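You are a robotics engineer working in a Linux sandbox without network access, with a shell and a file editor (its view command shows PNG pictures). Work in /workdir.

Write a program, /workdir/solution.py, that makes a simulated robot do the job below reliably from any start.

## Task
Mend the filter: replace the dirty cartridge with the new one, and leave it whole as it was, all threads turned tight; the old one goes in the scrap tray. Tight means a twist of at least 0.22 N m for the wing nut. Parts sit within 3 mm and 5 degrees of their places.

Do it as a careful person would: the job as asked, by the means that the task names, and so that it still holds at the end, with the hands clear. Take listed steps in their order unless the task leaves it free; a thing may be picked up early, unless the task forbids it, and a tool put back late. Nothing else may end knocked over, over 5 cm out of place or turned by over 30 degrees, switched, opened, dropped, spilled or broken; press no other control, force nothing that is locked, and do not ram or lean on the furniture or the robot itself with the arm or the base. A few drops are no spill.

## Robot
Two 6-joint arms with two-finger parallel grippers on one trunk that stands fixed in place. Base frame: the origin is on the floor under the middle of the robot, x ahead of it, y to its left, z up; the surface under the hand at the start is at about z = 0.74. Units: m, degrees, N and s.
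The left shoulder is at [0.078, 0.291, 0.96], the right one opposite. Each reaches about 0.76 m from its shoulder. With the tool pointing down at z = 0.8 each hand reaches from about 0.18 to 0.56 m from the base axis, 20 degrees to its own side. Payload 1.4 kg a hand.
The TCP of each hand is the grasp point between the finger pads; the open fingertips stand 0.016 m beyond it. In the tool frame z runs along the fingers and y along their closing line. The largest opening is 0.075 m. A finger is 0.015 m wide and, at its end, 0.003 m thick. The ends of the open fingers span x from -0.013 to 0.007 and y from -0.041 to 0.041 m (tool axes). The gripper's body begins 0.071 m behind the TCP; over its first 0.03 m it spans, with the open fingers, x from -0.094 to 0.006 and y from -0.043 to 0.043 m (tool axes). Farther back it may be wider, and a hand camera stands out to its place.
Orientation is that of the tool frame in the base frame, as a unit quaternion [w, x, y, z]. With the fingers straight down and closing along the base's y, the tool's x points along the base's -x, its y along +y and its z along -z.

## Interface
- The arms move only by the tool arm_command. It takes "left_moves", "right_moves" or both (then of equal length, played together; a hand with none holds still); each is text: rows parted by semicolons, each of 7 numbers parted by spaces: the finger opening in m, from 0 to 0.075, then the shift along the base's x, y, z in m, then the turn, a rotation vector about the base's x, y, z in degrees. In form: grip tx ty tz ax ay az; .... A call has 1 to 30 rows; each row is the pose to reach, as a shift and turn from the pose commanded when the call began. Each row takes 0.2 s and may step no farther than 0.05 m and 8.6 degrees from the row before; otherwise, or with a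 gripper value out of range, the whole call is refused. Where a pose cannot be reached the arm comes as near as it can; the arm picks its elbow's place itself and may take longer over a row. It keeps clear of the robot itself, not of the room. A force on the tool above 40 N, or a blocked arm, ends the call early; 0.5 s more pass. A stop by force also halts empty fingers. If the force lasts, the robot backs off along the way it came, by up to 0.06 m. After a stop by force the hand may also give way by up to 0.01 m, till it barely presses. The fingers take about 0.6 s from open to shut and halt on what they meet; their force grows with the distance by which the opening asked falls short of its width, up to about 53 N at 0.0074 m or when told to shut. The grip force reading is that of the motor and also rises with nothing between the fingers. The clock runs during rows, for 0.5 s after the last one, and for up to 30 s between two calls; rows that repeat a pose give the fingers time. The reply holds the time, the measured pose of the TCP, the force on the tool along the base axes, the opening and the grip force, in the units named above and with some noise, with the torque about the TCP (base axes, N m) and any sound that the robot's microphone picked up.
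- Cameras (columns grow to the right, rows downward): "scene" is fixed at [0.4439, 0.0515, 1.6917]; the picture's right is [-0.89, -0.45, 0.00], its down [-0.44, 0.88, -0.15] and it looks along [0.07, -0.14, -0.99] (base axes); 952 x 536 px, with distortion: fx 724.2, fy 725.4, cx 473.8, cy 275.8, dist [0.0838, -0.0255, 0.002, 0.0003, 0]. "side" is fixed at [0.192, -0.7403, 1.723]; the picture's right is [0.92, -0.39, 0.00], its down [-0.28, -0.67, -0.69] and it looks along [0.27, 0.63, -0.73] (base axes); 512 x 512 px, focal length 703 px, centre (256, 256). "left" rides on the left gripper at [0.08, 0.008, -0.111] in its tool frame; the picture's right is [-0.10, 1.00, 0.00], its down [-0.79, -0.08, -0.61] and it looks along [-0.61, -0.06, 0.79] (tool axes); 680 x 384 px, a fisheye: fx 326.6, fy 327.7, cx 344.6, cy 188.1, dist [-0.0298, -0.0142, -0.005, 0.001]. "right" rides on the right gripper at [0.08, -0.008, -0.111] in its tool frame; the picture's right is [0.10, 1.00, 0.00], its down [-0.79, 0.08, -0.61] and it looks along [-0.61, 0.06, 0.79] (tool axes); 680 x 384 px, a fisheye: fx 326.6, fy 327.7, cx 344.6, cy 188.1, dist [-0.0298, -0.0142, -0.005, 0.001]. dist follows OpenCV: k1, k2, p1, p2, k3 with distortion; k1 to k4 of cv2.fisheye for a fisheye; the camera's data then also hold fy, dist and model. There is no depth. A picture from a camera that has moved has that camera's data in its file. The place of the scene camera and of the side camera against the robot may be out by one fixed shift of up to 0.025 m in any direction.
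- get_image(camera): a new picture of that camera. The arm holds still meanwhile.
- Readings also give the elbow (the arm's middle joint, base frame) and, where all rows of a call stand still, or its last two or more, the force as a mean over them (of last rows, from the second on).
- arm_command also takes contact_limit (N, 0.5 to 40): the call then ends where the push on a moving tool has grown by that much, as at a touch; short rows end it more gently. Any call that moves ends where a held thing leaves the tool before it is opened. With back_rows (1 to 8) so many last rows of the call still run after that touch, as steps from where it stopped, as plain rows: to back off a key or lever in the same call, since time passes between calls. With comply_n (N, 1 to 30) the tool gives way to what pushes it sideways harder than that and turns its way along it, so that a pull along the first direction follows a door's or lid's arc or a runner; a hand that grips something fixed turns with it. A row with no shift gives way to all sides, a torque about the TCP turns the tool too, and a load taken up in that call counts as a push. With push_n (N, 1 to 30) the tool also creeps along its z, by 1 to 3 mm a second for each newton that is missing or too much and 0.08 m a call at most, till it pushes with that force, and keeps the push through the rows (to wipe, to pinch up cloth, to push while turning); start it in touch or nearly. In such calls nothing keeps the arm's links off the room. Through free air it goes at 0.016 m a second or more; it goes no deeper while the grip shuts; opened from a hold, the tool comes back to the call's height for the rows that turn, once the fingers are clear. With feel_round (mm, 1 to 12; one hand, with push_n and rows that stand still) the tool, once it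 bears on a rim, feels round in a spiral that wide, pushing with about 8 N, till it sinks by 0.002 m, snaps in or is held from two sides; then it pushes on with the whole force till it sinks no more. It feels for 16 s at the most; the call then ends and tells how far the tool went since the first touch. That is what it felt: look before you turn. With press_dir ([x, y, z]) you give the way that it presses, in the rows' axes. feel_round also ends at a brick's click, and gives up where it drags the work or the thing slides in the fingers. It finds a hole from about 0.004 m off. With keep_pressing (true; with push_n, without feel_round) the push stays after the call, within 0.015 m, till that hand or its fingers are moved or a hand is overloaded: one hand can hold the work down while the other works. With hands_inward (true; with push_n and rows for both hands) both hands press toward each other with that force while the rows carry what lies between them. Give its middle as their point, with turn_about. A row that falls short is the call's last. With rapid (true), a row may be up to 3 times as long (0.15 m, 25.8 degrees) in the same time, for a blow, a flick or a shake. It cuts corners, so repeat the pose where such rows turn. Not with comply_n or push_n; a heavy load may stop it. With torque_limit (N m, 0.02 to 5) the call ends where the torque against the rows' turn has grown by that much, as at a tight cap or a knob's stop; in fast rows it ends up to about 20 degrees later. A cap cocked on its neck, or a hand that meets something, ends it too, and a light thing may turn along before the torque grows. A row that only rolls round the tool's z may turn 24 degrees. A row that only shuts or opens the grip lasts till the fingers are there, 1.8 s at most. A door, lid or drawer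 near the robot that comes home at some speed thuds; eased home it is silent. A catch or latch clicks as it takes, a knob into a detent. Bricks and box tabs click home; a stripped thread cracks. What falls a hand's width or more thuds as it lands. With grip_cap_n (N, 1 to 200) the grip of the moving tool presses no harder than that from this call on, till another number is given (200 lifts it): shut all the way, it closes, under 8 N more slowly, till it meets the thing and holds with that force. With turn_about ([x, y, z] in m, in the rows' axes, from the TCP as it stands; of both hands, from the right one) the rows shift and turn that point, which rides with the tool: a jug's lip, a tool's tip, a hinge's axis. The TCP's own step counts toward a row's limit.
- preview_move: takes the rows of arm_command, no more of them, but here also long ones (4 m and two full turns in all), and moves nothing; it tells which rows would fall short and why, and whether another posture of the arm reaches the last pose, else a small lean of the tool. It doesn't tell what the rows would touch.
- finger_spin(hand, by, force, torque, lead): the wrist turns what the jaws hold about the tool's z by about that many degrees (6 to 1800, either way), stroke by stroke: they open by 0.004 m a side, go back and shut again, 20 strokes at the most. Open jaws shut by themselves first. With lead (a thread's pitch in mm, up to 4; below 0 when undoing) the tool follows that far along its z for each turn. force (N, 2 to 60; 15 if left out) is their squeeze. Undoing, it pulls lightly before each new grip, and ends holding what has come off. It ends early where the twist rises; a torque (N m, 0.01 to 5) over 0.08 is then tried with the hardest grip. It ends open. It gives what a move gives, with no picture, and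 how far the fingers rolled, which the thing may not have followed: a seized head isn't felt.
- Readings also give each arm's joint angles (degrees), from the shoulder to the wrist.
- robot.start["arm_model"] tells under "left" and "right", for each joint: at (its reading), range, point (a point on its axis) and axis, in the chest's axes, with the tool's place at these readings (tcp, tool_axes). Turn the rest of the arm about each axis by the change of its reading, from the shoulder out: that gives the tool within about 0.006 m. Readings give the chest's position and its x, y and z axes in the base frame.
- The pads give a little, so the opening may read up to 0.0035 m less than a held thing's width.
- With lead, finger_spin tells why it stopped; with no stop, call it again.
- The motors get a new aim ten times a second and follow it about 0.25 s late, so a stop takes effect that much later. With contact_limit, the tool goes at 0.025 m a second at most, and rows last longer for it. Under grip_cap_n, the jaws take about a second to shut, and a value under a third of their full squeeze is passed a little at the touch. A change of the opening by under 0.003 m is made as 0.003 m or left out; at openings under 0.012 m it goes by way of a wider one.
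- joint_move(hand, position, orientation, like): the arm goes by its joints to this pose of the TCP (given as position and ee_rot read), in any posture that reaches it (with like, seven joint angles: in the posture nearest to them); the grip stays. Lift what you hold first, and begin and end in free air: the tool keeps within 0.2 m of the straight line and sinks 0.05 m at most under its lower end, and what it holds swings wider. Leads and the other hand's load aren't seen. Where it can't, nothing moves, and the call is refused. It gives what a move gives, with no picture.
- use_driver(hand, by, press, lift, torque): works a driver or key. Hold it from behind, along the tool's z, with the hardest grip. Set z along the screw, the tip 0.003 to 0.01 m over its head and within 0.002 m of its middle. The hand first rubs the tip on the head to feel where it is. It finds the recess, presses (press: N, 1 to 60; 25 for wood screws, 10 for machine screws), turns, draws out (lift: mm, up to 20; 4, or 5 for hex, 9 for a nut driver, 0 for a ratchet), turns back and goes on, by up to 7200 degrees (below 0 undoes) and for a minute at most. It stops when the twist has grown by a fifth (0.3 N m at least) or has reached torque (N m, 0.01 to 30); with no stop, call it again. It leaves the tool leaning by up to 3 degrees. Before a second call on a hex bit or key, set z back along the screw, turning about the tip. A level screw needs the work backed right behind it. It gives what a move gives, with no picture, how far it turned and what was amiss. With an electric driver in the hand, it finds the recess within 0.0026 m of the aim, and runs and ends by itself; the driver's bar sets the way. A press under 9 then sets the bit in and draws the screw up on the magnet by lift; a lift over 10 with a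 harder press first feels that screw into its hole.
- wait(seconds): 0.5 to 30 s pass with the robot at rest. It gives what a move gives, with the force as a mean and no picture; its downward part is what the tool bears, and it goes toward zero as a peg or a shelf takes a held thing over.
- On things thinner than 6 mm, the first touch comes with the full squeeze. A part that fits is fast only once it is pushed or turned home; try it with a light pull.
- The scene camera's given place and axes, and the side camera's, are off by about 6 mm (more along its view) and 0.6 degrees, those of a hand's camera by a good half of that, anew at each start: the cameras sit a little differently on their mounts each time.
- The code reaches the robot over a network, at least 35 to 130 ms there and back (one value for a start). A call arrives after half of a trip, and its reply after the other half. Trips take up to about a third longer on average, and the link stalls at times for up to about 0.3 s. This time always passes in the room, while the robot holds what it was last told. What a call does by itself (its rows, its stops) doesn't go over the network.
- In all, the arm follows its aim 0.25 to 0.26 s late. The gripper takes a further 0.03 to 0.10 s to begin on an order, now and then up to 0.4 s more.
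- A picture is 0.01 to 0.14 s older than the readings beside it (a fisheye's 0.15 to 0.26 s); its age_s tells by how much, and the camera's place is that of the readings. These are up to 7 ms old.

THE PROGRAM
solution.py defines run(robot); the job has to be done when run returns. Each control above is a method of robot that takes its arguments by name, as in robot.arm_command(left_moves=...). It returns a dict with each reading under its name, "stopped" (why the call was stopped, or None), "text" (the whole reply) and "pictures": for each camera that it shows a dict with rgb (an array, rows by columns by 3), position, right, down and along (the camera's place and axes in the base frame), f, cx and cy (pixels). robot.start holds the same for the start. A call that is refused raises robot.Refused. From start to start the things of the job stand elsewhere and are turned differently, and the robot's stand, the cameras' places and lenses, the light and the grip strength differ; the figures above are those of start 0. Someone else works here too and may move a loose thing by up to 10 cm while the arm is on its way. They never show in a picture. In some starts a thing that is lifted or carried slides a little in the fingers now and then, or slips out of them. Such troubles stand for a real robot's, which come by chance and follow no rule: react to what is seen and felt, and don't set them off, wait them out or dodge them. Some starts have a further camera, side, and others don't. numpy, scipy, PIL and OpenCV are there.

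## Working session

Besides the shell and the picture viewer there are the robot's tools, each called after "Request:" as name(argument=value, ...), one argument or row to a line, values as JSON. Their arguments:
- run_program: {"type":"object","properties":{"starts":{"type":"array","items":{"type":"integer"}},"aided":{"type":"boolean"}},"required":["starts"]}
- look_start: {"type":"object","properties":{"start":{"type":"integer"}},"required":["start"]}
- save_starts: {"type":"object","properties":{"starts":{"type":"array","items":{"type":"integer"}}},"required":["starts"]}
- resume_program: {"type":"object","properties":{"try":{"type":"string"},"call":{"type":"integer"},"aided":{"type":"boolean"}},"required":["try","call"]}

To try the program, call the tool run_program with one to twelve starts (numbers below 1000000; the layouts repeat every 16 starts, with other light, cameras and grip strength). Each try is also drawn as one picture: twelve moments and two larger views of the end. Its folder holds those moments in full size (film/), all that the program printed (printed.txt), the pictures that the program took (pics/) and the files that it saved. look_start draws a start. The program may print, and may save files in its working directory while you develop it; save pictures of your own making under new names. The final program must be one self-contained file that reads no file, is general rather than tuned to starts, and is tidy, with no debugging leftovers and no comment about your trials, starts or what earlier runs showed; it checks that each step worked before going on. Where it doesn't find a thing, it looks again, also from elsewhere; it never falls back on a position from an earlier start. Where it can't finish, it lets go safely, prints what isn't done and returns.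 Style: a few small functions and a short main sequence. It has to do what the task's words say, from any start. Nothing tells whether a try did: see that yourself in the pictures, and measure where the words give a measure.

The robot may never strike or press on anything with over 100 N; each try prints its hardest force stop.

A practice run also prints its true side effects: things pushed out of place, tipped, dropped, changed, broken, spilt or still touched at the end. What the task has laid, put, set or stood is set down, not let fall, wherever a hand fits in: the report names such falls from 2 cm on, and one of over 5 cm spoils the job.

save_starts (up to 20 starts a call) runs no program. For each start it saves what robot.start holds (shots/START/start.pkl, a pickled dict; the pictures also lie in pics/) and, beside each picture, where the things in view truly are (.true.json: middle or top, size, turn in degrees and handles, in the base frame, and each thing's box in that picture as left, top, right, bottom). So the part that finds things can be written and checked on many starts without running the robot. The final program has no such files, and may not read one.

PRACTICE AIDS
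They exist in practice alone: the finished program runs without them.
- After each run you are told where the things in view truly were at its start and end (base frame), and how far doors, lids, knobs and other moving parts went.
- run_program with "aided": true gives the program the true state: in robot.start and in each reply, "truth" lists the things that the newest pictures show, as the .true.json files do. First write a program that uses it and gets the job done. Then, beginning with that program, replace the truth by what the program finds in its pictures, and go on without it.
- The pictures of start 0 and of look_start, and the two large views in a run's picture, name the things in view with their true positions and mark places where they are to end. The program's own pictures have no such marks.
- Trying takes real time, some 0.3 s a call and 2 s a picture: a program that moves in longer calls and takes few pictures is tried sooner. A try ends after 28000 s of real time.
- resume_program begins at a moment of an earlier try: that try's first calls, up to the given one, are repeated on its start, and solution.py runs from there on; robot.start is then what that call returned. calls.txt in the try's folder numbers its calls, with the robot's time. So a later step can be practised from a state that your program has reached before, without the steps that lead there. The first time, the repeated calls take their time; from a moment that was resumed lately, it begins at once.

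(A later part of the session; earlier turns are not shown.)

Request:
run_program(
  starts=[132,133,134,135,136,137],
  aided=true,
)

```text
start 132: the program ran to its end; ended at 1685 s after 1233 calls; force stops 0; side effects: none; picture: runs/030_start132/film.png
truly, at the start (base frame, m): new cartridge middle [0.549, 0.234, 0.762], turned -82.0 degrees; finned filter cover middle [0.5, 0.05, 0.81], turned -90.0 degrees; wing nut middle [0.5, 0.05, 0.861], turned -90.0 degrees; scrap top [0.55, -0.18, 0.744], turned -90.0 degrees; scrap tray middle [0.55, -0.18, 0.756], turned -90.0 degrees; front sprocket middle [0.28, 0.17, 0.748], turned -78.0 degrees; smallest silver gear middle [0.34, 0.29, 0.749], turned -94.0 degrees
truly, at the end (base frame, m): new cartridge middle [0.549, 0.234, 0.762], turned -82.0 degrees; finned filter cover middle [0.501, 0.05, 0.81], turned -90.0 degrees; wing nut middle [0.38, 0.079, 0.75], turned 146.0 degrees; scrap top [0.55, -0.18, 0.744], turned -90.0 degrees; smallest silver gear middle [0.34, 0.29, 0.749], turned -94.0 degrees; front sprocket middle [0.278, 0.172, 0.748], turned -83.0 degrees; scrap tray middle [0.55, -0.18, 0.756], turned -90.0 degrees
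19 notes; last: ['DROP recovered 2 479 [-120.0, 29.0, 10.0, 146.0, 0]'] END 1233 t 976

start 133: the program ran to its end; ended at 1664 s after 1231 calls; force stops 0; side effects: none; picture: runs/030_start133/film.png
truly, at the start (base frame, m): new cartridge middle [0.454, 0.205, 0.762], turned -119.0 degrees; finned filter cover middle [0.5, 0.05, 0.81], turned -90.0 degrees; wing nut middle [0.5, 0.05, 0.861], turned -90.0 degrees; scrap top [0.55, -0.18, 0.744], turned -90.0 degrees; front sprocket middle [0.28, 0.17, 0.748], turned -78.0 degrees; smallest silver gear middle [0.34, 0.29, 0.749], turned -94.0 degrees; scrap tray middle [0.55, -0.18, 0.756], turned -90.0 degrees
truly, at the end (base frame, m): new cartridge middle [0.454, 0.205, 0.762], turned -119.0 degrees; finned filter cover middle [0.501, 0.05, 0.81], turned -90.0 degrees; wing nut middle [0.382, 0.078, 0.75], turned 132.0 degrees; scrap top [0.55, -0.18, 0.744], turned -90.0 degrees; smallest silver gear middle [0.34, 0.29, 0.749], turned -94.0 degrees; front sprocket middle [0.28, 0.17, 0.748], turned -78.0 degrees; scrap tray middle [0.55, -0.18, 0.756], turned -90.0 degrees
17 notes; last: ['DROP recovered 2 295 [-118.0, 28.0, 10.0, 132.0, 0]'] END 1231 t 971

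start 134: the program ran to its end; ended at 1419 s after 968 calls; force stops 0; side effects: none; picture: runs/030_start134/film.png
truly, at the start (base frame, m): new cartridge middle [0.488, 0.235, 0.762], turned -104.0 degrees; finned filter cover middle [0.5, 0.05, 0.81], turned -90.0 degrees; wing nut middle [0.5, 0.05, 0.861], turned -90.0 degrees; scrap top [0.55, -0.18, 0.744], turned -90.0 degrees; front sprocket middle [0.28, 0.17, 0.748], turned -78.0 degrees; smallest silver gear middle [0.34, 0.29, 0.749], turned -94.0 degrees; scrap tray middle [0.55, -0.18, 0.756], turned -90.0 degrees
truly, at the end (base frame, m): new cartridge middle [0.488, 0.235, 0.762], turned -104.0 degrees; finned filter cover middle [0.5, 0.05, 0.81], turned -90.0 degrees; wing nut middle [0.382, 0.081, 0.75], turned -123.0 degrees; scrap top [0.55, -0.18, 0.744], turned -90.0 degrees; smallest silver gear middle [0.34, 0.29, 0.749], turned -94.0 degrees; front sprocket middle [0.28, 0.17, 0.748], turned -78.0 degrees; scrap tray middle [0.55, -0.18, 0.756], turned -90.0 degrees
11 notes; last: ['DROP recovered 2 443 [-118.0, 31.0, 10.0, -123.0, 0]'] END 968 t 874

start 135: the program ran to its end; ended at 1154 s after 776 calls; force stops 0; side effects: none; picture: runs/030_start135/film.png
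truly, at the start (base frame, m): new cartridge middle [0.532, 0.247, 0.762], turned -103.0 degrees; finned filter cover middle [0.5, 0.05, 0.81], turned -90.0 degrees; wing nut middle [0.5, 0.05, 0.861], turned -90.0 degrees; scrap top [0.55, -0.18, 0.744], turned -90.0 degrees; front sprocket middle [0.28, 0.17, 0.748], turned -78.0 degrees; smallest silver gear middle [0.34, 0.29, 0.749], turned -94.0 degrees; scrap tray middle [0.55, -0.18, 0.756], turned -90.0 degrees
truly, at the end (base frame, m): new cartridge middle [0.532, 0.247, 0.762], turned -103.0 degrees; finned filter cover middle [0.5, 0.05, 0.81], turned -90.0 degrees; wing nut middle [0.37, 0.09, 0.75], turned 145.0 degrees; scrap top [0.55, -0.18, 0.744], turned -90.0 degrees; smallest silver gear middle [0.34, 0.29, 0.749], turned -94.0 degrees; front sprocket middle [0.28, 0.17, 0.748], turned -78.0 degrees; scrap tray middle [0.55, -0.18, 0.756], turned -90.0 degrees
10 notes; last: ['DROP recovered 2 203 [-130.0, 40.0, 10.0, 145.0, 0]'] END 776 t 701

start 136: the program ran to its end; ended at 886 s after 607 calls; force stops 0; side effects: none; picture: runs/030_start136/film.png
truly, at the start (base frame, m): new cartridge middle [0.53, 0.274, 0.762], turned -89.0 degrees; finned filter cover middle [0.5, 0.05, 0.81], turned -90.0 degrees; wing nut middle [0.5, 0.05, 0.861], turned -90.0 degrees; scrap top [0.55, -0.18, 0.744], turned -90.0 degrees; front sprocket middle [0.28, 0.17, 0.748], turned -78.0 degrees; smallest silver gear middle [0.34, 0.29, 0.749], turned -94.0 degrees; scrap tray middle [0.55, -0.18, 0.756], turned -90.0 degrees
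truly, at the end (base frame, m): new cartridge middle [0.53, 0.274, 0.762], turned -89.0 degrees; finned filter cover middle [0.5, 0.05, 0.81], turned -88.0 degrees; wing nut middle [0.386, 0.082, 0.75], turned 55.0 degrees; scrap top [0.55, -0.18, 0.744], turned -90.0 degrees; smallest silver gear middle [0.34, 0.29, 0.749], turned -94.0 degrees; front sprocket middle [0.28, 0.17, 0.748], turned -78.0 degrees; scrap tray middle [0.55, -0.18, 0.756], turned -90.0 degrees
6 notes; last: ['DROP recovered 2 61 [-114.0, 32.0, 10.0, 55.0, 0]'] END 607 t 608

start 137: the program ran to its end; ended at 1119 s after 743 calls; force stops 0; side effects: none; picture: runs/030_start137/film.png
truly, at the start (base frame, m): new cartridge middle [0.554, 0.199, 0.762], turned -117.0 degrees; finned filter cover middle [0.5, 0.05, 0.81], turned -90.0 degrees; wing nut middle [0.5, 0.05, 0.861], turned -90.0 degrees; scrap top [0.55, -0.18, 0.744], turned -90.0 degrees; front sprocket middle [0.28, 0.17, 0.748], turned -78.0 degrees; smallest silver gear middle [0.34, 0.29, 0.749], turned -94.0 degrees; scrap tray middle [0.55, -0.18, 0.756], turned -90.0 degrees
truly, at the end (base frame, m): new cartridge middle [0.554, 0.199, 0.762], turned -117.0 degrees; finned filter cover middle [0.5, 0.05, 0.81], turned -90.0 degrees; wing nut middle [0.379, 0.076, 0.75], turned -29.0 degrees; scrap top [0.55, -0.18, 0.744], turned -90.0 degrees; smallest silver gear middle [0.34, 0.29, 0.749], turned -94.0 degrees; front sprocket middle [0.28, 0.17, 0.748], turned -78.0 degrees; scrap tray middle [0.55, -0.18, 0.756], turned -90.0 degrees
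9 notes; last: ['DROP recovered 2 152 [-121.0, 26.0, 10.0, -29.0, 0]'] END 743 t 711
```

```bash
python3 /tmp/drops.py 030
```

```text
132 0 [-118,78,10,-24,0] OK 60 0:22 0:22 /
132 1 [-240,14,7,63,123] OK 329 1:-22 D 2:28 R / 1:-22 2:-24 / 0:42 M 0:42 M 0:50 L 0:50 1:-42 /
132 2 [-187,102,8,-145,101] OK 479 1:12 M 0:50 M 0:-40 D 1:-5 D 1:28 2:30 / 0:50 L 1:28 M 1:44 2:45 / 0:50 M 2:28 2:43 / 0:-40 M 0:42 1:-40 /
133 0 [-164,37,8,-93,101] OK 119 1:12 2:9 / 0:42 1:-41 /
133 1 [-144,72,8,-49,101] OK 461 1:28 2:32 / 1:28 M 1:28 M 1:28 2:32 / 0:-40 D 1:28 M 1:28 M 1:-5 2:-6 / 0:42 M 0:-40 D 0:42 1:-42 /
133 2 [-53,-27,14,2,92] OK 295 2:44 M 2:-22 2:17 / 0:50 M 1:-5 2:-1 ? 2:-1 / 0:-40 D 0:42 1:-41 /
134 0 [-73,11,10,-179,0] OK 103 2:40 L 2:40 0:41 /
134 1 [-103,15,8,62,101] OK 66 0:42 1:-37 /
134 2 [-137,-72,8,-101,101] OK 443 1:28 M 1:28 2:30 / 0:42 M 1:28 2:24 / 1:28 2:25 / 0:50 M 1:28 M 1:28 1:28 2:12 / 0:42 0:22 0:-33 0:22 0:21 /
135 0 [-144,-43,8,90,101] OK 129 1:28 2:26 / 0:42 1:-43 /
135 1 [-142,-41,8,157,101] OK 91 1:28 M 0:22 0:22 /
135 2 [-91,3,8,4,101] OK 203 2:28 2:18 / 0:-40 D 1:28 M 0:42 M 0:50 1:-42 /
136 0 [-206,49,8,-129,101] OK 127 1:-5 2:-4 / 0:42 1:-45 /
136 1 [-63,-27,10,-70,0] OK 66 0:22 0:21 /
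136 2 [-119,-30,10,81,0] OK 61 0:28 0:22 /
137 0 [-158,13,8,-22,101] OK 161 0:-40 D 1:28 R / 0:-40 1:44 /
137 1 [-215,-15,8,175,101] OK 68 0:42 0:42 1:-37 /
137 2 [-112,8,7,115,123] OK 152 0:-40 D 0:42 2:35 / 0:42 1:-45 /
Counter({'OK': 18})
```

```bash
cd /workdir; ls; ls dev; wc -l dev/core.py dev/job.py dev/final_v8.py; cat dev/mk.sh; cat dev/exp.py; cat /tmp/sum.sh
```

```text
__pycache__
dev
pics
runs
shots
solution.py
start0
__pycache__
base.py
bundle.py
calib.py
cam.py
core.py
core_v1.py
core_v2.py
core_v3.py
core_v4.py
core_v5.py
core_v6.py
core_v7.py
core_v8.py
dbg.py
dbg_v1.py
dbg_v2.py
dbg_v4.py
e2.py
ed.py
exp.py
exp_none.py
exp_nut.py
exp_small.py
exp_strip.py
exp_t.py
final_v8.py
fing.py
job.py
job_v1.py
job_v2.py
job_v4.py
job_v5.py
job_v6.py
job_v7.py
job_v8.py
joff.py
kin.py
mk.sh
mont.py
off.py
poses.pkl
shape.pkl
track.py
   524 dev/core.py
   764 dev/job.py
  1267 dev/final_v8.py
  2555 total
#!/bin/bash
cd /workdir/dev; cat core.py job.py dbg.py ${1:-exp.py} > ../solution.py; python3 -m py_compile ../solution.py
def _setup():
    rng=DBG['rng']; ds=[]
    for name,step in [('cover',5),('dirty cartridge',7),('new cartridge',8),('cover',10)]:
        if rng.random()<0.7:
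            w=rng.uniform(0.03,0.40) if step!=7 else rng.uniform(0.05,0.40)
            ds.append((name,step,lambda way,at,w=w: way>w and at[2,3]>0.008 and not (np.linalg.norm(at[:2,3])<0.006 and at[2,3]<0.12)))
    DBG['drops']=ds; print('drops',[d[:2] for d in ds])
DBG['setup']=_setup
#!/bin/bash
for d in /workdir/runs/$1_start*; do echo "== $(basename $d) $(grep ^END $d/log.txt)"; grep -E "^(DROP|Trying|Stopped|Traceback)|REFUSED|out of reach|force" $d/log.txt | cut -c1-${2:-110} | uniq -c | sed 's/Trying again: //; s/; the commanded pose.*//; s/^ *//' | head -${3:-14}; done
```

```bash
cd /workdir/dev; cat job.py
```

```text
# ---------------------------------------------------------------- parts

STUD_TIP = 0.126
CLEAR, LOW = 0.142, 0.058              # heights for carrying: over the stud, and over the bare table
FRONT, BACK = -0.24, 0.125             # the room to work in, between the robot and the leaflet behind the filter
STAND_FACE, STAND_TOP = 0.163, 0.135   # the robot's stand: its x in the base frame, and its height over the table
SLACK = 0.017                          # how much wider than a part the fingers open
SWING = 70                             # degrees that the wrist turns to either side at the wing nut


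class Part:
    """A part, and where it was last seen. Sizes are given in mm.

    size: its width between the fingers, its thickness and its height
    holds: how far above its foot it is gripped, standing and lying
    levels: the height of its foot when it is fitted, and where the stud begins to guide it
    least: the share of its outline that a picture has to show
    tips: the angles by which it may be tipped when it rests; without 180, both its ends are alike
    ends: the length between its end faces, and how far off its axis the TCP stays to hold those
    """

    def __init__(self, name, solids, size, holds, levels, least, pitch=28, tips=(0, 90, 180), ends=()):
        self.name, self.solids, self.least, self.pitch, self.tips = name, solids, least, pitch, tips
        self.width, self.thickness, self.height = MM * np.array(size)
        self.hold, self.waist, self.seat, self.entry, *self.ends = MM * np.array(holds + levels + ends)
        self.corners, self.colour = np.vstack([corners for corners, _, _ in solids]), solids[0][1]
        self.winged, self.reversible = self.thickness < self.width, 180 not in tips
        self.at, self.in_hand, self.tried = upright((0, 0, self.seat)), None, []
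        self.placed, self.astray = False, False
        self.table, self.home, self.first_yaw = None, None, None

    def middle(self, at=None):
        return apply(self.at if at is None else at, (0, 0, self.height / 2))

    def resting(self, place, yaw, tip=0):
        """Its pose with its middle over a place, and its lowest point at that place's height."""
        at = upright(place, yaw) @ tipped(self.height / 2, tip)
        return raised(at, place[2] - apply(at, self.corners)[:, 2].min())


def standing(at):
    return at[2, 2] > 0.85


def lying(at):
    return abs(at[2, 2]) <= 0.85


def on_stud(at):
    return np.linalg.norm(at[:2, 3]) < 0.012 and at[2, 3] > 0.02 and standing(at)


def on_plate(place):
    return abs(place[0]) < 0.06 and abs(place[1]) < 0.095


class Table:
    """The parts, each with the place near which it is kept, the tray, and the clutter that an overview has shown."""

    def __init__(self, homes):
        self.parts, self.clutter, self.tray = list(homes), None, None
        for part, home in homes.items():
            part.table, part.home = self, np.array([*home, 0])


def room(hand, part, points):
    """How far each point keeps from all but this part."""
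    table, (x, y, z) = part.table, points.T
    posts = [(0, 0, 0.012, STUD_TIP), (0, 0, 0.038, 0.03), (0, 0.05, 0.012, 0.034), (0, -0.05, 0.012, 0.034)]
    posts += [(*other.middle()[:2], other.width * (0.75 if lying(other.at) else 0.5),
               other.middle()[2] + other.height / 2) for other in table.parts if other is not part]
    if part.in_hand is None and on_stud(part.at):
        posts = [post for post in posts if np.hypot(*post[:2]) > 0.06]
    blocks = [(np.hypot(x - u, y - v) - radius, top) for u, v, radius, top in posts]
    base = inv(hand.frame(hand.error))
    face = min(STAND_FACE, apply(base @ part.at, part.corners)[:, 0].min())
    blocks += [(np.maximum(abs(x) - 0.05, abs(y) - 0.085), 0.008),
               (np.max([abs(x) - 0.041, 0.85 * abs(x) + 0.53 * abs(y) - 0.047, abs(y) - 0.062], axis=0), 0.022),
               (table.clutter.query(points[:, :2])[0], 0.018),
               (apply(base, points)[:, 0] - face, STAND_TOP),
               (BACK + 0.3 * z - x, 0.27)]
    if table.tray is not None:
        u, v, _ = abs(apply(inv(table.tray), points)).T
        blocks.append((abs(np.maximum(u - 0.058, v - 0.073)) - 0.004, 0.032))
    return np.min([np.maximum(distance, z - top) for distance, top in blocks], axis=0)


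def bare_places(hand, part):
    """Places where the part can stand free, the nearest to its home first."""
    grid = itertools.product(np.arange(FRONT + part.width / 2, BACK, 0.03), np.arange(-0.35, 0.35, 0.03), [0])
    places = np.array([part.home] + sorted(grid, key=lambda place: np.linalg.norm(place - part.home)))
    return places[room(hand, part, places) > part.width / 2 + 0.03]


# ---------------------------------------------------------------- moving about

def hover(part, at, tool):
    """The tool pose drawn back along the fingers till they are clear of the stud and of the part at this pose."""
    top = max(apply(at, part.corners)[:, 2].max(), STUD_TIP * on_stud(at))
    return raised(tool, (top + 0.032 - tool[2, 3]) / tool[2, 2], tool[:3, 2])


def cramped(hand, part, at, width, tool):
    """How short of room the open hand is on its way in to the part: 0 to 3, or endless where it doesn't fit."""
    if tool[2, 2] > -0.5:
        return np.inf
    shape = np.vstack([gripper(min(width + SLACK, OPEN)), gripper(width - 0.006)])
    if np.any(apply(tool, shape)[:, 2] < np.where(shape[:, 2] > -0.05, -0.005, 0.004)):
        return np.inf
    least = room(hand, part, np.vstack([apply(m, shape) for m in (tool, hover(part, at, tool))])).min()
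    return sum(least < bound for bound in (0.008, 0.003, 0)) if least > -0.005 else np.inf


def in_reach(hand, part, at, tool):
    stops = [hover(part, at, tool), tool, raised(tool, CLEAR + 0.01 - at[2, 3] if on_stud(at) else 0.04)]
    return all(map(hand.reaches, stops)) and hand.clears_body(stops + [raised(stops[-1], 0.03)])


def choose(hand, part, groups, useful=lambda at: True):
    """A width and a tool pose to pick the part up or set it down, from groups of poses with their width.

    Poses with room for the hand come first, in their groups' order; those that were tried in vain come later.
    """
    options = []
    for i, (width, tools) in enumerate(groups):
        for tool in tools:
            at = part.at if part.in_hand is None else tool @ part.in_hand
            again = sum(np.linalg.norm(gap(tool, other) * [25, 25, 25, 1, 1, 1]) < 0.4 for other in part.tried)
            if (rank := cramped(hand, part, at, width, tool) + 2 * again) < np.inf:
                options.append(((max(rank, 1), i, rank), at, width, tool))
    for _, at, width, tool in sorted(options, key=lambda option: option[0]):
        if in_reach(hand, part, at, tool) and useful(at):
            part.tried.append(tool)
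            return width, tool
    raise Trouble(f"the {hand.side} hand has no room for the {part.name}")


def carried(hand, part, start, end):
    """Stops that take the held part from over one tool pose to over another, high only where they have to."""
    shape = np.vstack([gripper(hand.span), part.middle(part.in_hand), apply(part.in_hand, part.corners)])
    way = [shifted(start, t * gap(start, end)) for t in np.linspace(0, 1, 30)]
    hang = max(-(shape @ m[2, :3]).min() for m in way)
    low, high = ([raised(m, z + hang - m[2, 3]) for m in way] for z in (LOW, CLEAR))
    blocked = [i for i, m in enumerate(low) if room(hand, part, apply(m, shape)).min() < 0.02]
    if not blocked:
        return [low[0], low[-1]]
    i, j = blocked[0] - 1, blocked[-1] + 1
    return (([low[0], low[i], high[i]] if i >= 0 else [high[0]])
            + ([high[j], low[j], low[-1]] if j < len(way) else [high[-1]]))


def travel(hand, target, part=None):
    """Go clear of everything to the target; a wide turn leads through the middle of the wrist's range."""
    ends, way = [hand.where(), target], gap(hand.where(), target)
    if np.linalg.norm(way[3:]) > 1.8:
        halfway = target[:3, 3] - way[:3] / 2
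        ends.insert(1, upright(halfway, hand.heading(halfway)) @ grasp(0, 25))
    if np.linalg.norm(way[:2]) < 0.02 and np.linalg.norm(way[3:5]) < 0.5:
        stops = []
    elif part:
        stops = [stop for pair in zip(ends, ends[1:]) for stop in carried(hand, part, *pair)]
    else:
        stops = [raised(m, max(CLEAR + 0.02 - m[2, 3], 0)) for m in ends]
    hand.follow(stops + [target])


def park(hand):
    side = 1 if hand.side == "left" else -1
    travel(hand, hand.frame(hand.error) @ upright((0.32, side * 0.37, TABLE_Z), side * 10) @ grasp(0.27, 10))


def stand_off(hand, place, height=0.19, turn=0.0, least=15):
    """Go to where the hand's camera has a clear view of a place."""
    def tool(pitch):
        x, _, z = (grasp(height, pitch) @ hand.seat)[:3, 3]
        back = x + (z - place[2]) * np.tan(np.radians(pitch + 22))
        return upright(below, hand.heading(below) + turn) @ pose((-back, 0, 0)) @ grasp(height, pitch)

    below = min(place[0], BACK - 0.06), place[1], 0
    pitches = [pitch for pitch in range(least, 47, 3) if hand.reaches(tool(pitch))]
    if not pitches:
        raise Trouble(f"the {hand.side} hand gets no view of {np.round(place, 2)}")
    travel(hand, tool(pitches[0]))


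def tour(hand, place, height=0.19):
    """Stand off from a place on several sides, then from every stretch of the table."""
    grid = itertools.product((-0.27, -0.13, 0.02), (-0.4, -0.2, 0, 0.2, 0.4), [0])
    grid = sorted(grid, key=lambda stretch: np.linalg.norm(stretch - place))
    turns = (0, 55, -55)
    for place, turn in [(place, turn) for turn in turns] + [(p, turn) for turn in turns for p in grid]:
        with contextlib.suppress(Trouble):
            stand_off(hand, place, height, turn)
            yield np.array(place)


# ---------------------------------------------------------------- finding

def find_plate(view):
    """The filter's frame: the nearest blue patch of its plate's size within reach."""
    plates = [upright((*middle, TABLE_Z), yaw)
              for middle, long, short, yaw in view.patches("blue", TABLE_Z + 0.005, (0.45, 0), 0.5)
              if abs(long - 0.17) < 0.015 and abs(short - 0.103) < 0.012 and np.linalg.norm(middle) < 0.68]
    return min(plates, key=lambda plate: plate[0, 3], default=None)


def spot_tray(view):
    """The pose of the scrap tray's floor, if the whole tray is in the picture."""
    for middle, long, short, yaw in view.patches("orange", 0.02, (-0.1, 0), 0.45):
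        if 0.135 < long < 0.21 and 0.105 < short < 0.17 and middle[0] < BACK + 0.025:
            return upright((*middle, 0.004), yaw)


def leeway(at):
    """How far a part may truly be from this guess at its pose."""
    if on_stud(at) and at[2, 2] > 0.995:
        return spread((0.001, 2), (0.003, 1), (0.02, 2), (0.3, 1))
    if on_plate(at[:2, 3]) or 0.1 < abs(at[2, 2]) < 0.995:
        return spread((0.005, 3), (0.15, 2), (0.3, 1))
    if lying(at):
        return spread((0.002, 1), (0.008, 2), (0.3, 1), (0.06, 1), (0.15, 1))
    return spread((0.008, 2), (0.0005, 1), (0.005, 2), (0.3, 1))


def guesses(view, part, near, half):
    """Lists of poses that the part may have near a place: on the stud, even askew, and on each patch of its colour.

    Bare steel is easily mistaken, so it is sought the way it last stood, unless it has gone astray.
    """
    steel, eye = part.colour == "steel", view.pose[:3, 3]
    yaws, tips = range(0, 180, 20) if part.winged else [0], part.tips
    if steel and not part.astray:
        tips = [] if on_stud(part.at) else [90 if lying(part.at) else 0 if standing(part.at) else 180]
    if len(tips) != 1 and np.abs(near[:2]).max() < half:
        yield [upright((0, 0, z), yaw) for z in np.arange(part.seat, part.entry + 0.004, 0.004) for yaw in yaws]
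        if part.astray and not steel:
            yield [upright((0, 0, part.entry + dz), yaw) @ tipped(0, tip)
                   for dz in (-0.006, 0, 0.006) for yaw in range(0, 360, 30) for tip in (8, 16, 24)]
    shifts = [(*d, 0) for d in itertools.product(np.array([-1, 0, 1]) * part.thickness / 6, repeat=2)]
    for middle, long, short, _ in view.patches(part.colour, part.height / 2, near, half):
        sized = 0.6 * part.width < long < 1.5 * part.width + 2 * part.height and short < 2 * part.width
        known = steel and not on_plate(middle) and part.table.clutter.query(middle)[0] < 0.008
        ray = (np.array([*middle, part.height / 2]) - eye) / (part.height / 2 - eye[2])
        for tip in tips if sized and not known and middle[0] < BACK + 0.045 else ():
            rise = part.middle(part.resting((0, 0, 0), 0, tip))
            yield [part.resting(eye + ray * (ground + rise[2] - eye[2]) - rise + shift, yaw, tip)
                   for ground in ((0.006, 0.022) if on_plate(middle) else (0,)) for shift in shifts
                   for yaw in (range(0, 180 if part.reversible else 360, 20) if tip % 180 else yaws)]


def propped(view, part, at):
    """The pose near this one, and its share, of a part that may lean on something."""
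    poses = [at @ upright((0, 0, 0), yaw) @ tipped(part.height / 2, 14) @ upright((0, 0, 0), -yaw)
             for yaw in range(0, 360, 60)]
    found, share = match(view, part.solids, poses, lambda _: spread((0.008, 3), (0.25, 3)))
    return found, share * (apply(found, part.corners)[:, 2].min() < 0.024) - 0.08


def sunken(part, at):
    """Whether the part, at this pose, would cut into the table or the filter's seat."""
    x, y, z = apply(at, part.corners).T
    return np.any(z < np.where(np.hypot(x, y) < 0.028, 0.025, -0.007))


def grounded(view, part, at):
    """A small part's pose, slid along the line of sight till it rests on the table, if it nearly does."""
    low, ray = apply(at, part.corners)[:, 2].min(), part.middle(at) - view.pose[:3, 3]
    near = part.height < 0.03 and low < 0.007 and not on_plate(part.middle(at))
    return pose(-ray * low / ray[2]) @ at if near else at


def spot(view, part, near, half):
    """The part's likeliest pose in this picture, near a place, and how sure that is: over 1 is sure enough."""
    found, share = match(view, part.solids, [part.at], leeway)
    if share < part.least + 0.1:
        rivals = [match(view, part.solids, poses, leeway) for poses in guesses(view, part, near, half)]
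        if part.astray and part.colour != "steel":
            rivals += [propped(view, part, at) for at, _ in sorted(rivals, key=lambda result: result[1])[-2:]]
        rivals = [(at, share) for at, share in rivals if not sunken(part, at)]
        found, share = max([(found, share + 0.08)] + rivals, key=lambda result: result[1])
    return grounded(view, part, found), share / part.least


def locate(hand, part):
    """Look round till the part is seen; what may be the part gets a closer look."""
    for i, place in enumerate(tour(hand, part.middle())):
        part.astray |= i > 2
        found, sure = spot(hand.look(), part, place, 0.16)
        if 0.65 < sure <= 1:
            middle = part.middle(found)
< truncated lines 293-414 >
... height, depth, ways, rolls=(0, 0.25, -0.25)):
        point = apply(at, (0, 0, height))
        return width, [upright(point, along + yaw) @ pose(turn=(roll, 0, 0)) @ grasp(0, pitch, depth)
                       @ pose((-low * max(pitch, 0) / 120, 0, 0)) for roll in rolls for yaw, pitch in ways]

    along = np.degrees(np.arctan2(at[1, 2], at[0, 2]))
    low = np.clip(0.022 - 0.72 * part.thickness, 0, 0.0095)
    aslant = [(180, 50), (0, -40)] + [(0, 50), (180, -40)] * part.reversible + [(180, 42), (0, -33)]
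    plain = list(itertools.product((0, 180), (28, 12, 44, -5, -22, -38)))
    groups = [group(part.width, part.waist, 0.003 + low, ways) for ways in (aslant, plain)]
    if part.ends:
        length, off = part.ends
        groups += [group(length, length / 2, off, [(yaw + 90, pitch) for yaw, pitch in plain], [0]),
                   group(part.width, part.waist / 2, 0.003 + low, plain)]
    return groups


def approach(hand, part):
    """Point the open fingers at the part, and return the tool pose that holds it, after a last look."""
    for _ in range(4):
        before, middle = part.at, part.middle()
        groups = lying_grips(part, before) if lying(before) else upright_grips(hand, part)
        hand.span, tool = choose(hand, part, groups)
        hand.set_grip(hand.span + SLACK)
        travel(hand, hover(part, before, tool))
        found, sure = spot(hand.look(), part, middle, 0.14)
        turn = gap(before, found)[3:] if part.winged else np.cross(before[:3, 2], found[:3, 2])
        still = np.linalg.norm(part.middle(found) - middle) < 0.007 and np.linalg.norm(turn) < 0.3
        if sure <= (0.75 if still else 1):
            break
        part.at = found
        if still and before[:3, 2] @ found[:3, 2] > 0:
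            return pose(part.middle(), turn) @ pose(-middle) @ tool
        part.tried.pop()
    part.astray = part.colour != "steel"
    raise Trouble(f"the {part.name} is no longer where it was")


def grip(hand, part):
    """Go in along the fingers and shut them; close to the table, the last of the way is straight down."""
    tool = approach(hand, part)
    spare = max(0.008 - apply(tool, gripper(hand.grip))[:, 2].min(), 0)
    bottom = raised(tool, -0.002 * (part.winged and lying(part.at)))
    if hand.lower(raised(tool, spare), up=-tool[:3, 2]) > 0.005 or spare and hand.lower(bottom) > 0.007:
        raise Trouble(f"the fingers do not get down beside the {part.name}")
    take(hand, part)
    hand.set_grip(0, grip_cap_n=40)
    if not holding(hand, 0.0016):
        part.in_hand = None
        raise Trouble(f"the fingers missed the {part.name}, or caught more than it")


def take(hand, part):
    """Note the part's pose in the hand, with its y axis along the fingers' closing line if that runs across it."""
    tool = hand.where()
    if part.reversible and tool[:3, 2] @ part.at[:3, 2] > 0:
        part.at = part.at @ tipped(part.height / 2, 180)
    axis = part.at[:3, 2]
    y = part.at[:3, 1] if part.winged and hand.span < part.width else tool[:3, 1]
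    x = np.cross(y if abs(y @ axis) < 0.7 else np.cross(axis, UP), axis)
    x /= np.linalg.norm(x)
    part.in_hand = inv(tool) @ pose(part.at[:3, 3], np.c_[x, np.cross(axis, x), axis])
    part.placed = False


def pick(hand, part):
    (unscrew if part.winged and on_stud(part.at) else grip)(hand, part)
    hand.lift(CLEAR - held(hand, part)[2, 3] if on_stud(part.at) else 0.016)
    check_hold(hand, part)


def let_go(hand, part):
    hand.send([hand.joints] * 2)
    part.at, part.in_hand, part.tried = held(hand, part), None, []
    hand.set_grip(hand.span + SLACK)
    hand.lift(part.height - part.hold + 0.02)


def rightable(hand, part, at):
    width, tools = lying_grips(part, at)[0]
    return any(cramped(hand, part, at, width, tool) == 0 and in_reach(hand, part, at, tool) for tool in tools)


def set_down(hand, part, place=None):
    """Set the part down, on its foot if the grip allows: at this place, or on bare table where it can be righted."""
    places = bare_places(hand, part) if place is None else [place]
    groups = [(hand.span, [part.resting(site, hand.heading(site) + turn, tip) @ inv(part.in_hand)
                           for site in places for turn in (0, 45, -45, 90, -90, 135, -135, 180) for tip in tips])
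              for tips in ([0], [-10, 10, -20, 20], [-part.tips[1], part.tips[1]])]
    tool = choose(hand, part, groups, lambda at: standing(at) or place is not None or rightable(hand, part, at))[1]
    rest = tool @ part.in_hand
    travel(hand, raised(rest, 0.04) @ inv(part.in_hand), part)
    check_hold(hand, part)
    hand.lower(raised(rest, -0.006) @ inv(part.in_hand), 0.008)
    check_hold(hand, part)
    if gap(rest, held(hand, part))[2] > 0.01:
        raise Trouble(f"the {part.name} does not get down")
    let_go(hand, part)


def put_on_stud(hand, part):
    """Lower the part over the stud; where it catches, lift it a little, look and try beside."""
    yaw = hand.heading((0, 0)) + (50 if part.winged else 0)
    home = part.seat + (0.010 if part.winged else 0.003)

    def tool(z, miss=(0, 0)):
        return upright((*miss, z), yaw) @ inv(part.in_hand)

    travel(hand, tool(CLEAR + 0.003), part)
    check_hold(hand, part)
    if part.entry < 0.1:
        hand.lower(tool(part.entry + 0.02))
        check_hold(hand, part)
    for miss in 0.0013 * np.array([(0, 0), (0, 0), (1, 0), (0, 1), (-1, 0), (0, -1)]):
        hand.lower(tool(part.seat - 0.005, miss), part.entry - part.seat + 0.006)
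        check_hold(hand, part)
        level = held(hand, part)[2, 3]
        if level < max(home, min(part.entry - 0.02, part.seat + 0.009)):
            if part.winged:
                yaw -= 110
                hand.move(tool(level - 0.003), angle=8, torque_limit=0.15)
            return let_go(hand, part)
        hand.settle(tool(level + 0.01))
        check_hold(hand, part)
    raise Trouble(f"the {part.name} does not go onto the stud")


def release(hand, part):
    """Empty the hand: set down what it still holds, or note where that fell."""
    for _ in range(6):
        if part.in_hand is None:
            break
        with contextlib.suppress(Trouble, hand.robot.Refused):
            hand.set_grip(0)
            at = held(hand, part)
            if holding(hand):
                hand.lift(CLEAR - at[2, 3] if on_plate(at[:2, 3]) else 0.016)
                set_down(hand, part)
            else:
                part.at, part.in_hand, part.astray = upright(at[:3, 3] * [1, 1, 0]), None, True
    if part.in_hand is not None:
        hand.lower(raised(hand.where(), -held(hand, part)[2, 3] - 0.03))
        let_go(hand, part)
    if hand.grip == 0:
        hand.set_grip(hand.span + SLACK)


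# ---------------------------------------------------------------- the wing nut

def see_nut(hand, nut):
    """Find the nut's height and yaw on the stud."""
    view = hand.look(BASE + placed(pose((0, 0, 0.03)), COVER))
    poses = [upright((0, 0, nut.at[2, 3] + dz), yaw) for dz in (-0.002, 0, 0.002) for yaw in range(0, 180, 10)]
    found, share = match(view, NUT, poses, lambda _: spread((0.0005, 2), (0.003, 1), (0.01, 2), (0.2, 1)))
    if share < 0.2:
        raise Trouble("the wing nut is not to be seen on the stud")
    nut.at = upright((0, 0, found[2, 3]), yaw_of(found))
    if nut.first_yaw is None:
        nut.first_yaw = yaw_of(found)


def stroke(hand, nut, way, lead=0, **options):
    """Grip the nut as far back as the wrist goes and turn it: way 1 undoes it, -1 does it up.

    The fingers take the wings' tips where those lie within the wrist's swing, and else the hub.
    Returns whether they hold the tips, and why the turn stopped early.
    """
    heading = hand.heading((0, 0))

    def plan():
        slack = (way * (yaw_of(nut.at) - heading) + SWING) % 180
        return heading - way * (SWING - slack % 90 + (lead if slack < 90 else 0)), slack < 90

    def tool(yaw, tips):
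        return upright(nut.at[:3, 3], yaw) @ grasp(0.0175 if tips else 0.020, nut.pitch)

    hand.set_grip(0.06)
    travel(hand, raised(tool(*plan()), 0.002))
    if plan()[1] or lead:
        see_nut(hand, nut)
    start, tips = plan()
    hand.settle(tool(start, tips))
    hand.set_grip(0, grip_cap_n=200 if lead else 40)
    if abs(hand.reading("opening") - (nut.width if tips else 0.017)) > 0.005:
        hand.set_grip(0.06)
        see_nut(hand, nut)
        return False, "missed"
    why = hand.move(tool(start + way * (30 if tips else 54) if lead else heading + way * SWING, tips), **options)
    turned = yaw_of(hand.where()) - start
    nut.at = upright(nut.at[:3, 3], yaw_of(nut.at) + (turned if tips else way * max(way * turned - 24, 0)))
    return tips, why


def follows_pull(hand, nut):
    """Whether the gripped nut is seen to rise with a light pull, and to go on rising with a second one."""
    aim, pulled = hand.aim, raised(hand.where(), 0.01)
    take(hand, nut)
    for rise in (0.0013, 0.004):
        hand.steer(pulled)
        hand.steer(pulled)
        check_hold(hand, nut)
        if held(hand, nut)[2, 3] < nut.at[2, 3] + rise:
            hand.send([aim] * 2)
            nut.in_hand = None
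            return False
    return True


def unscrew(hand, nut):
    """Undo the nut till it is free of the thread."""
    hand.span = nut.width
    for i in range(60):
        tips, why = stroke(hand, nut, 1, lead=6 if i < 2 else 0, angle=8)
        if tips and not why and nut.at[2, 3] > nut.seat + 0.006 and follows_pull(hand, nut):
            return
    raise Trouble("the wing nut does not come off")


def screw_down(hand, nut):
    """Run the nut down till it meets the cover, then turn it slowly till the twist has been reached twice.

    Friction in the wrist adds to the twist that is felt, so the limit rises while the wings are short of where they
    stood at first.
    """
    def seated():
        return nut.at[2, 3] < nut.seat + 0.0015

    stops = 0
    for _ in range(80):
        if stops:
            limit = float(np.clip(0.25 + 0.05 * stops, 0.35, 0.5))
            stops += "torque" in stroke(hand, nut, -1, lead=6, angle=2, torque_limit=limit)[1]
        else:
            stops += "torque" in stroke(hand, nut, -1, angle=4 if seated() else 8, torque_limit=0.15)[1] and seated()
        if stops >= 3:
            hand.set_grip(0.06)
            see_nut(hand, nut)
            if stops == 8 or (nut.first_yaw + 1 - yaw_of(nut.at)) % 180 < 30:
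                return seated()
    raise Trouble("the wing nut does not come tight")


# ---------------------------------------------------------------- the job

def persist(hand, part, attempt):
    """Find the part and make the attempt, again and again till it tells that the work is done."""
    park(hand.other)
    part.tried = []
    for _ in range(14):
        locate(hand, part)
        try:
            if attempt():
                return
        except (Trouble, hand.robot.Refused) as trouble:
            print(f"Trying again: {trouble}.")
            release(hand, part)
    raise Trouble(f"the {part.name} did not get to its place")


def bring(hand, part, put, there):
    """Pick the part up and put it, till it is seen to be there; failing that, the other hand sets it out first."""
    def attempt():
        if there() and part.placed:
            return True
        pick(hand, part)
        put()
        part.placed = True

    def set_out():
        pick(hand.other, part)
        set_down(hand.other, part)
        return True

    part.placed = False
    try:
        persist(hand, part, attempt)
    except Trouble as trouble:
        print(f"Trying the other hand: {trouble}.")
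        persist(hand.other, part, set_out)
        persist(hand, part, attempt)


def remove(hand, part):
    bring(hand, part, lambda: set_down(hand, part), lambda: standing(part.at) and not on_stud(part.at))


def scrap(hand, part):
    def in_tray():
        x, y, z = abs(apply(inv(find_tray(hand, part.table)), part.middle()))
        return x < 0.045 and y < 0.06 and z < part.height / 2 + 0.012

    bring(hand, part, lambda: set_down(hand, part, part.table.tray[:3, 3]), in_tray)


def install(hand, part):
    def put():
        over_stud = upright((0, 0, CLEAR), hand.heading((0, 0))) @ inv(part.in_hand)
        suited = standing(part.at) and hand.span == part.width and hand.reaches(over_stud)
        (put_on_stud if suited else set_down)(hand, part)

    top = part.seat + (0.010 if part.winged else 0.002)
    bring(hand, part, put, lambda: on_stud(part.at) and part.at[2, 3] < top)


def tighten(hand, nut):
    persist(hand, nut, lambda: (screw_down if on_stud(nut.at) else install)(hand, nut))


def plan(robot, left, right):
    """The job's steps: a name, a function and its arguments."""
    nut = Part("wing nut", NUT, (38.8, 17, 20), (19, 15), (111, 126), least=0.3, pitch=22,
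               tips=(0, 101, 180), ends=(12.5, 12))
    cover = Part("cover", COVER, (64.4, 64.4, 81), (53, 45), (30, 66), least=0.46,
                 tips=(0, 90, 138, 180), ends=(67.2, 31))
    spring = Part("spring", SPRING, (23, 23, 18), (20, 12), (74, 126), least=0.4, pitch=22, ends=(18, 8))
    dirty = Part("dirty cartridge", DIRTY, (46, 46, 44), (30, 22), (30, 37), least=0.4, pitch=34,
                 tips=(0, 90), ends=(44, 3))
    new = Part("new cartridge", CARTRIDGE, (46, 46, 44), (32, 22), (30, 37), least=0.27, tips=(0, 90), ends=(44, 3))
    table = Table({nut: (-0.115, 0.03), spring: (-0.105, -0.045), cover: (-0.19, -0.08),
                   new: (0, 0.18), dirty: (-0.1, -0.2)})
    new.at = upright(new.home)
    closed_filter = BASE + placed(cover.at, COVER)
    return [("find the filter", survey, robot, (left, right), table),
            ("sight the right hand", calibrate, right, closed_filter),
            ("sight the left hand", calibrate, left, closed_filter),
            ("find the new cartridge", find_spare, left, new),
            ("take off the wing nut", remove, left, nut),
            ("take off the cover", remove, left, cover),
            ("take off the spring", remove, left, spring),
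            ("put the dirty cartridge in the scrap tray", scrap, right, dirty),
            ("fit the new cartridge", install, left, new),
            ("fit the spring", install, left, spring),
            ("fit the cover", install, left, cover),
            ("fit the wing nut", install, left, nut),
            ("tighten the wing nut", tighten, left, nut)]


def run(robot):
    left, right = Hand(robot, "left"), Hand(robot, "right")
    left.other, right.other = right, left
    steps = plan(robot, left, right)
    for i, (_, step, *arguments) in enumerate(steps):
        try:
            step(*arguments)
        except (Trouble, robot.Refused) as trouble:
            print(f"Stopped: {trouble}. Not done: {'; '.join(task for task, *_ in steps[i:])}.")
            break
    for hand in (left, right):
        with contextlib.suppress(Trouble, robot.Refused):
            hand.set_grip(OPEN)
            park(hand)
```

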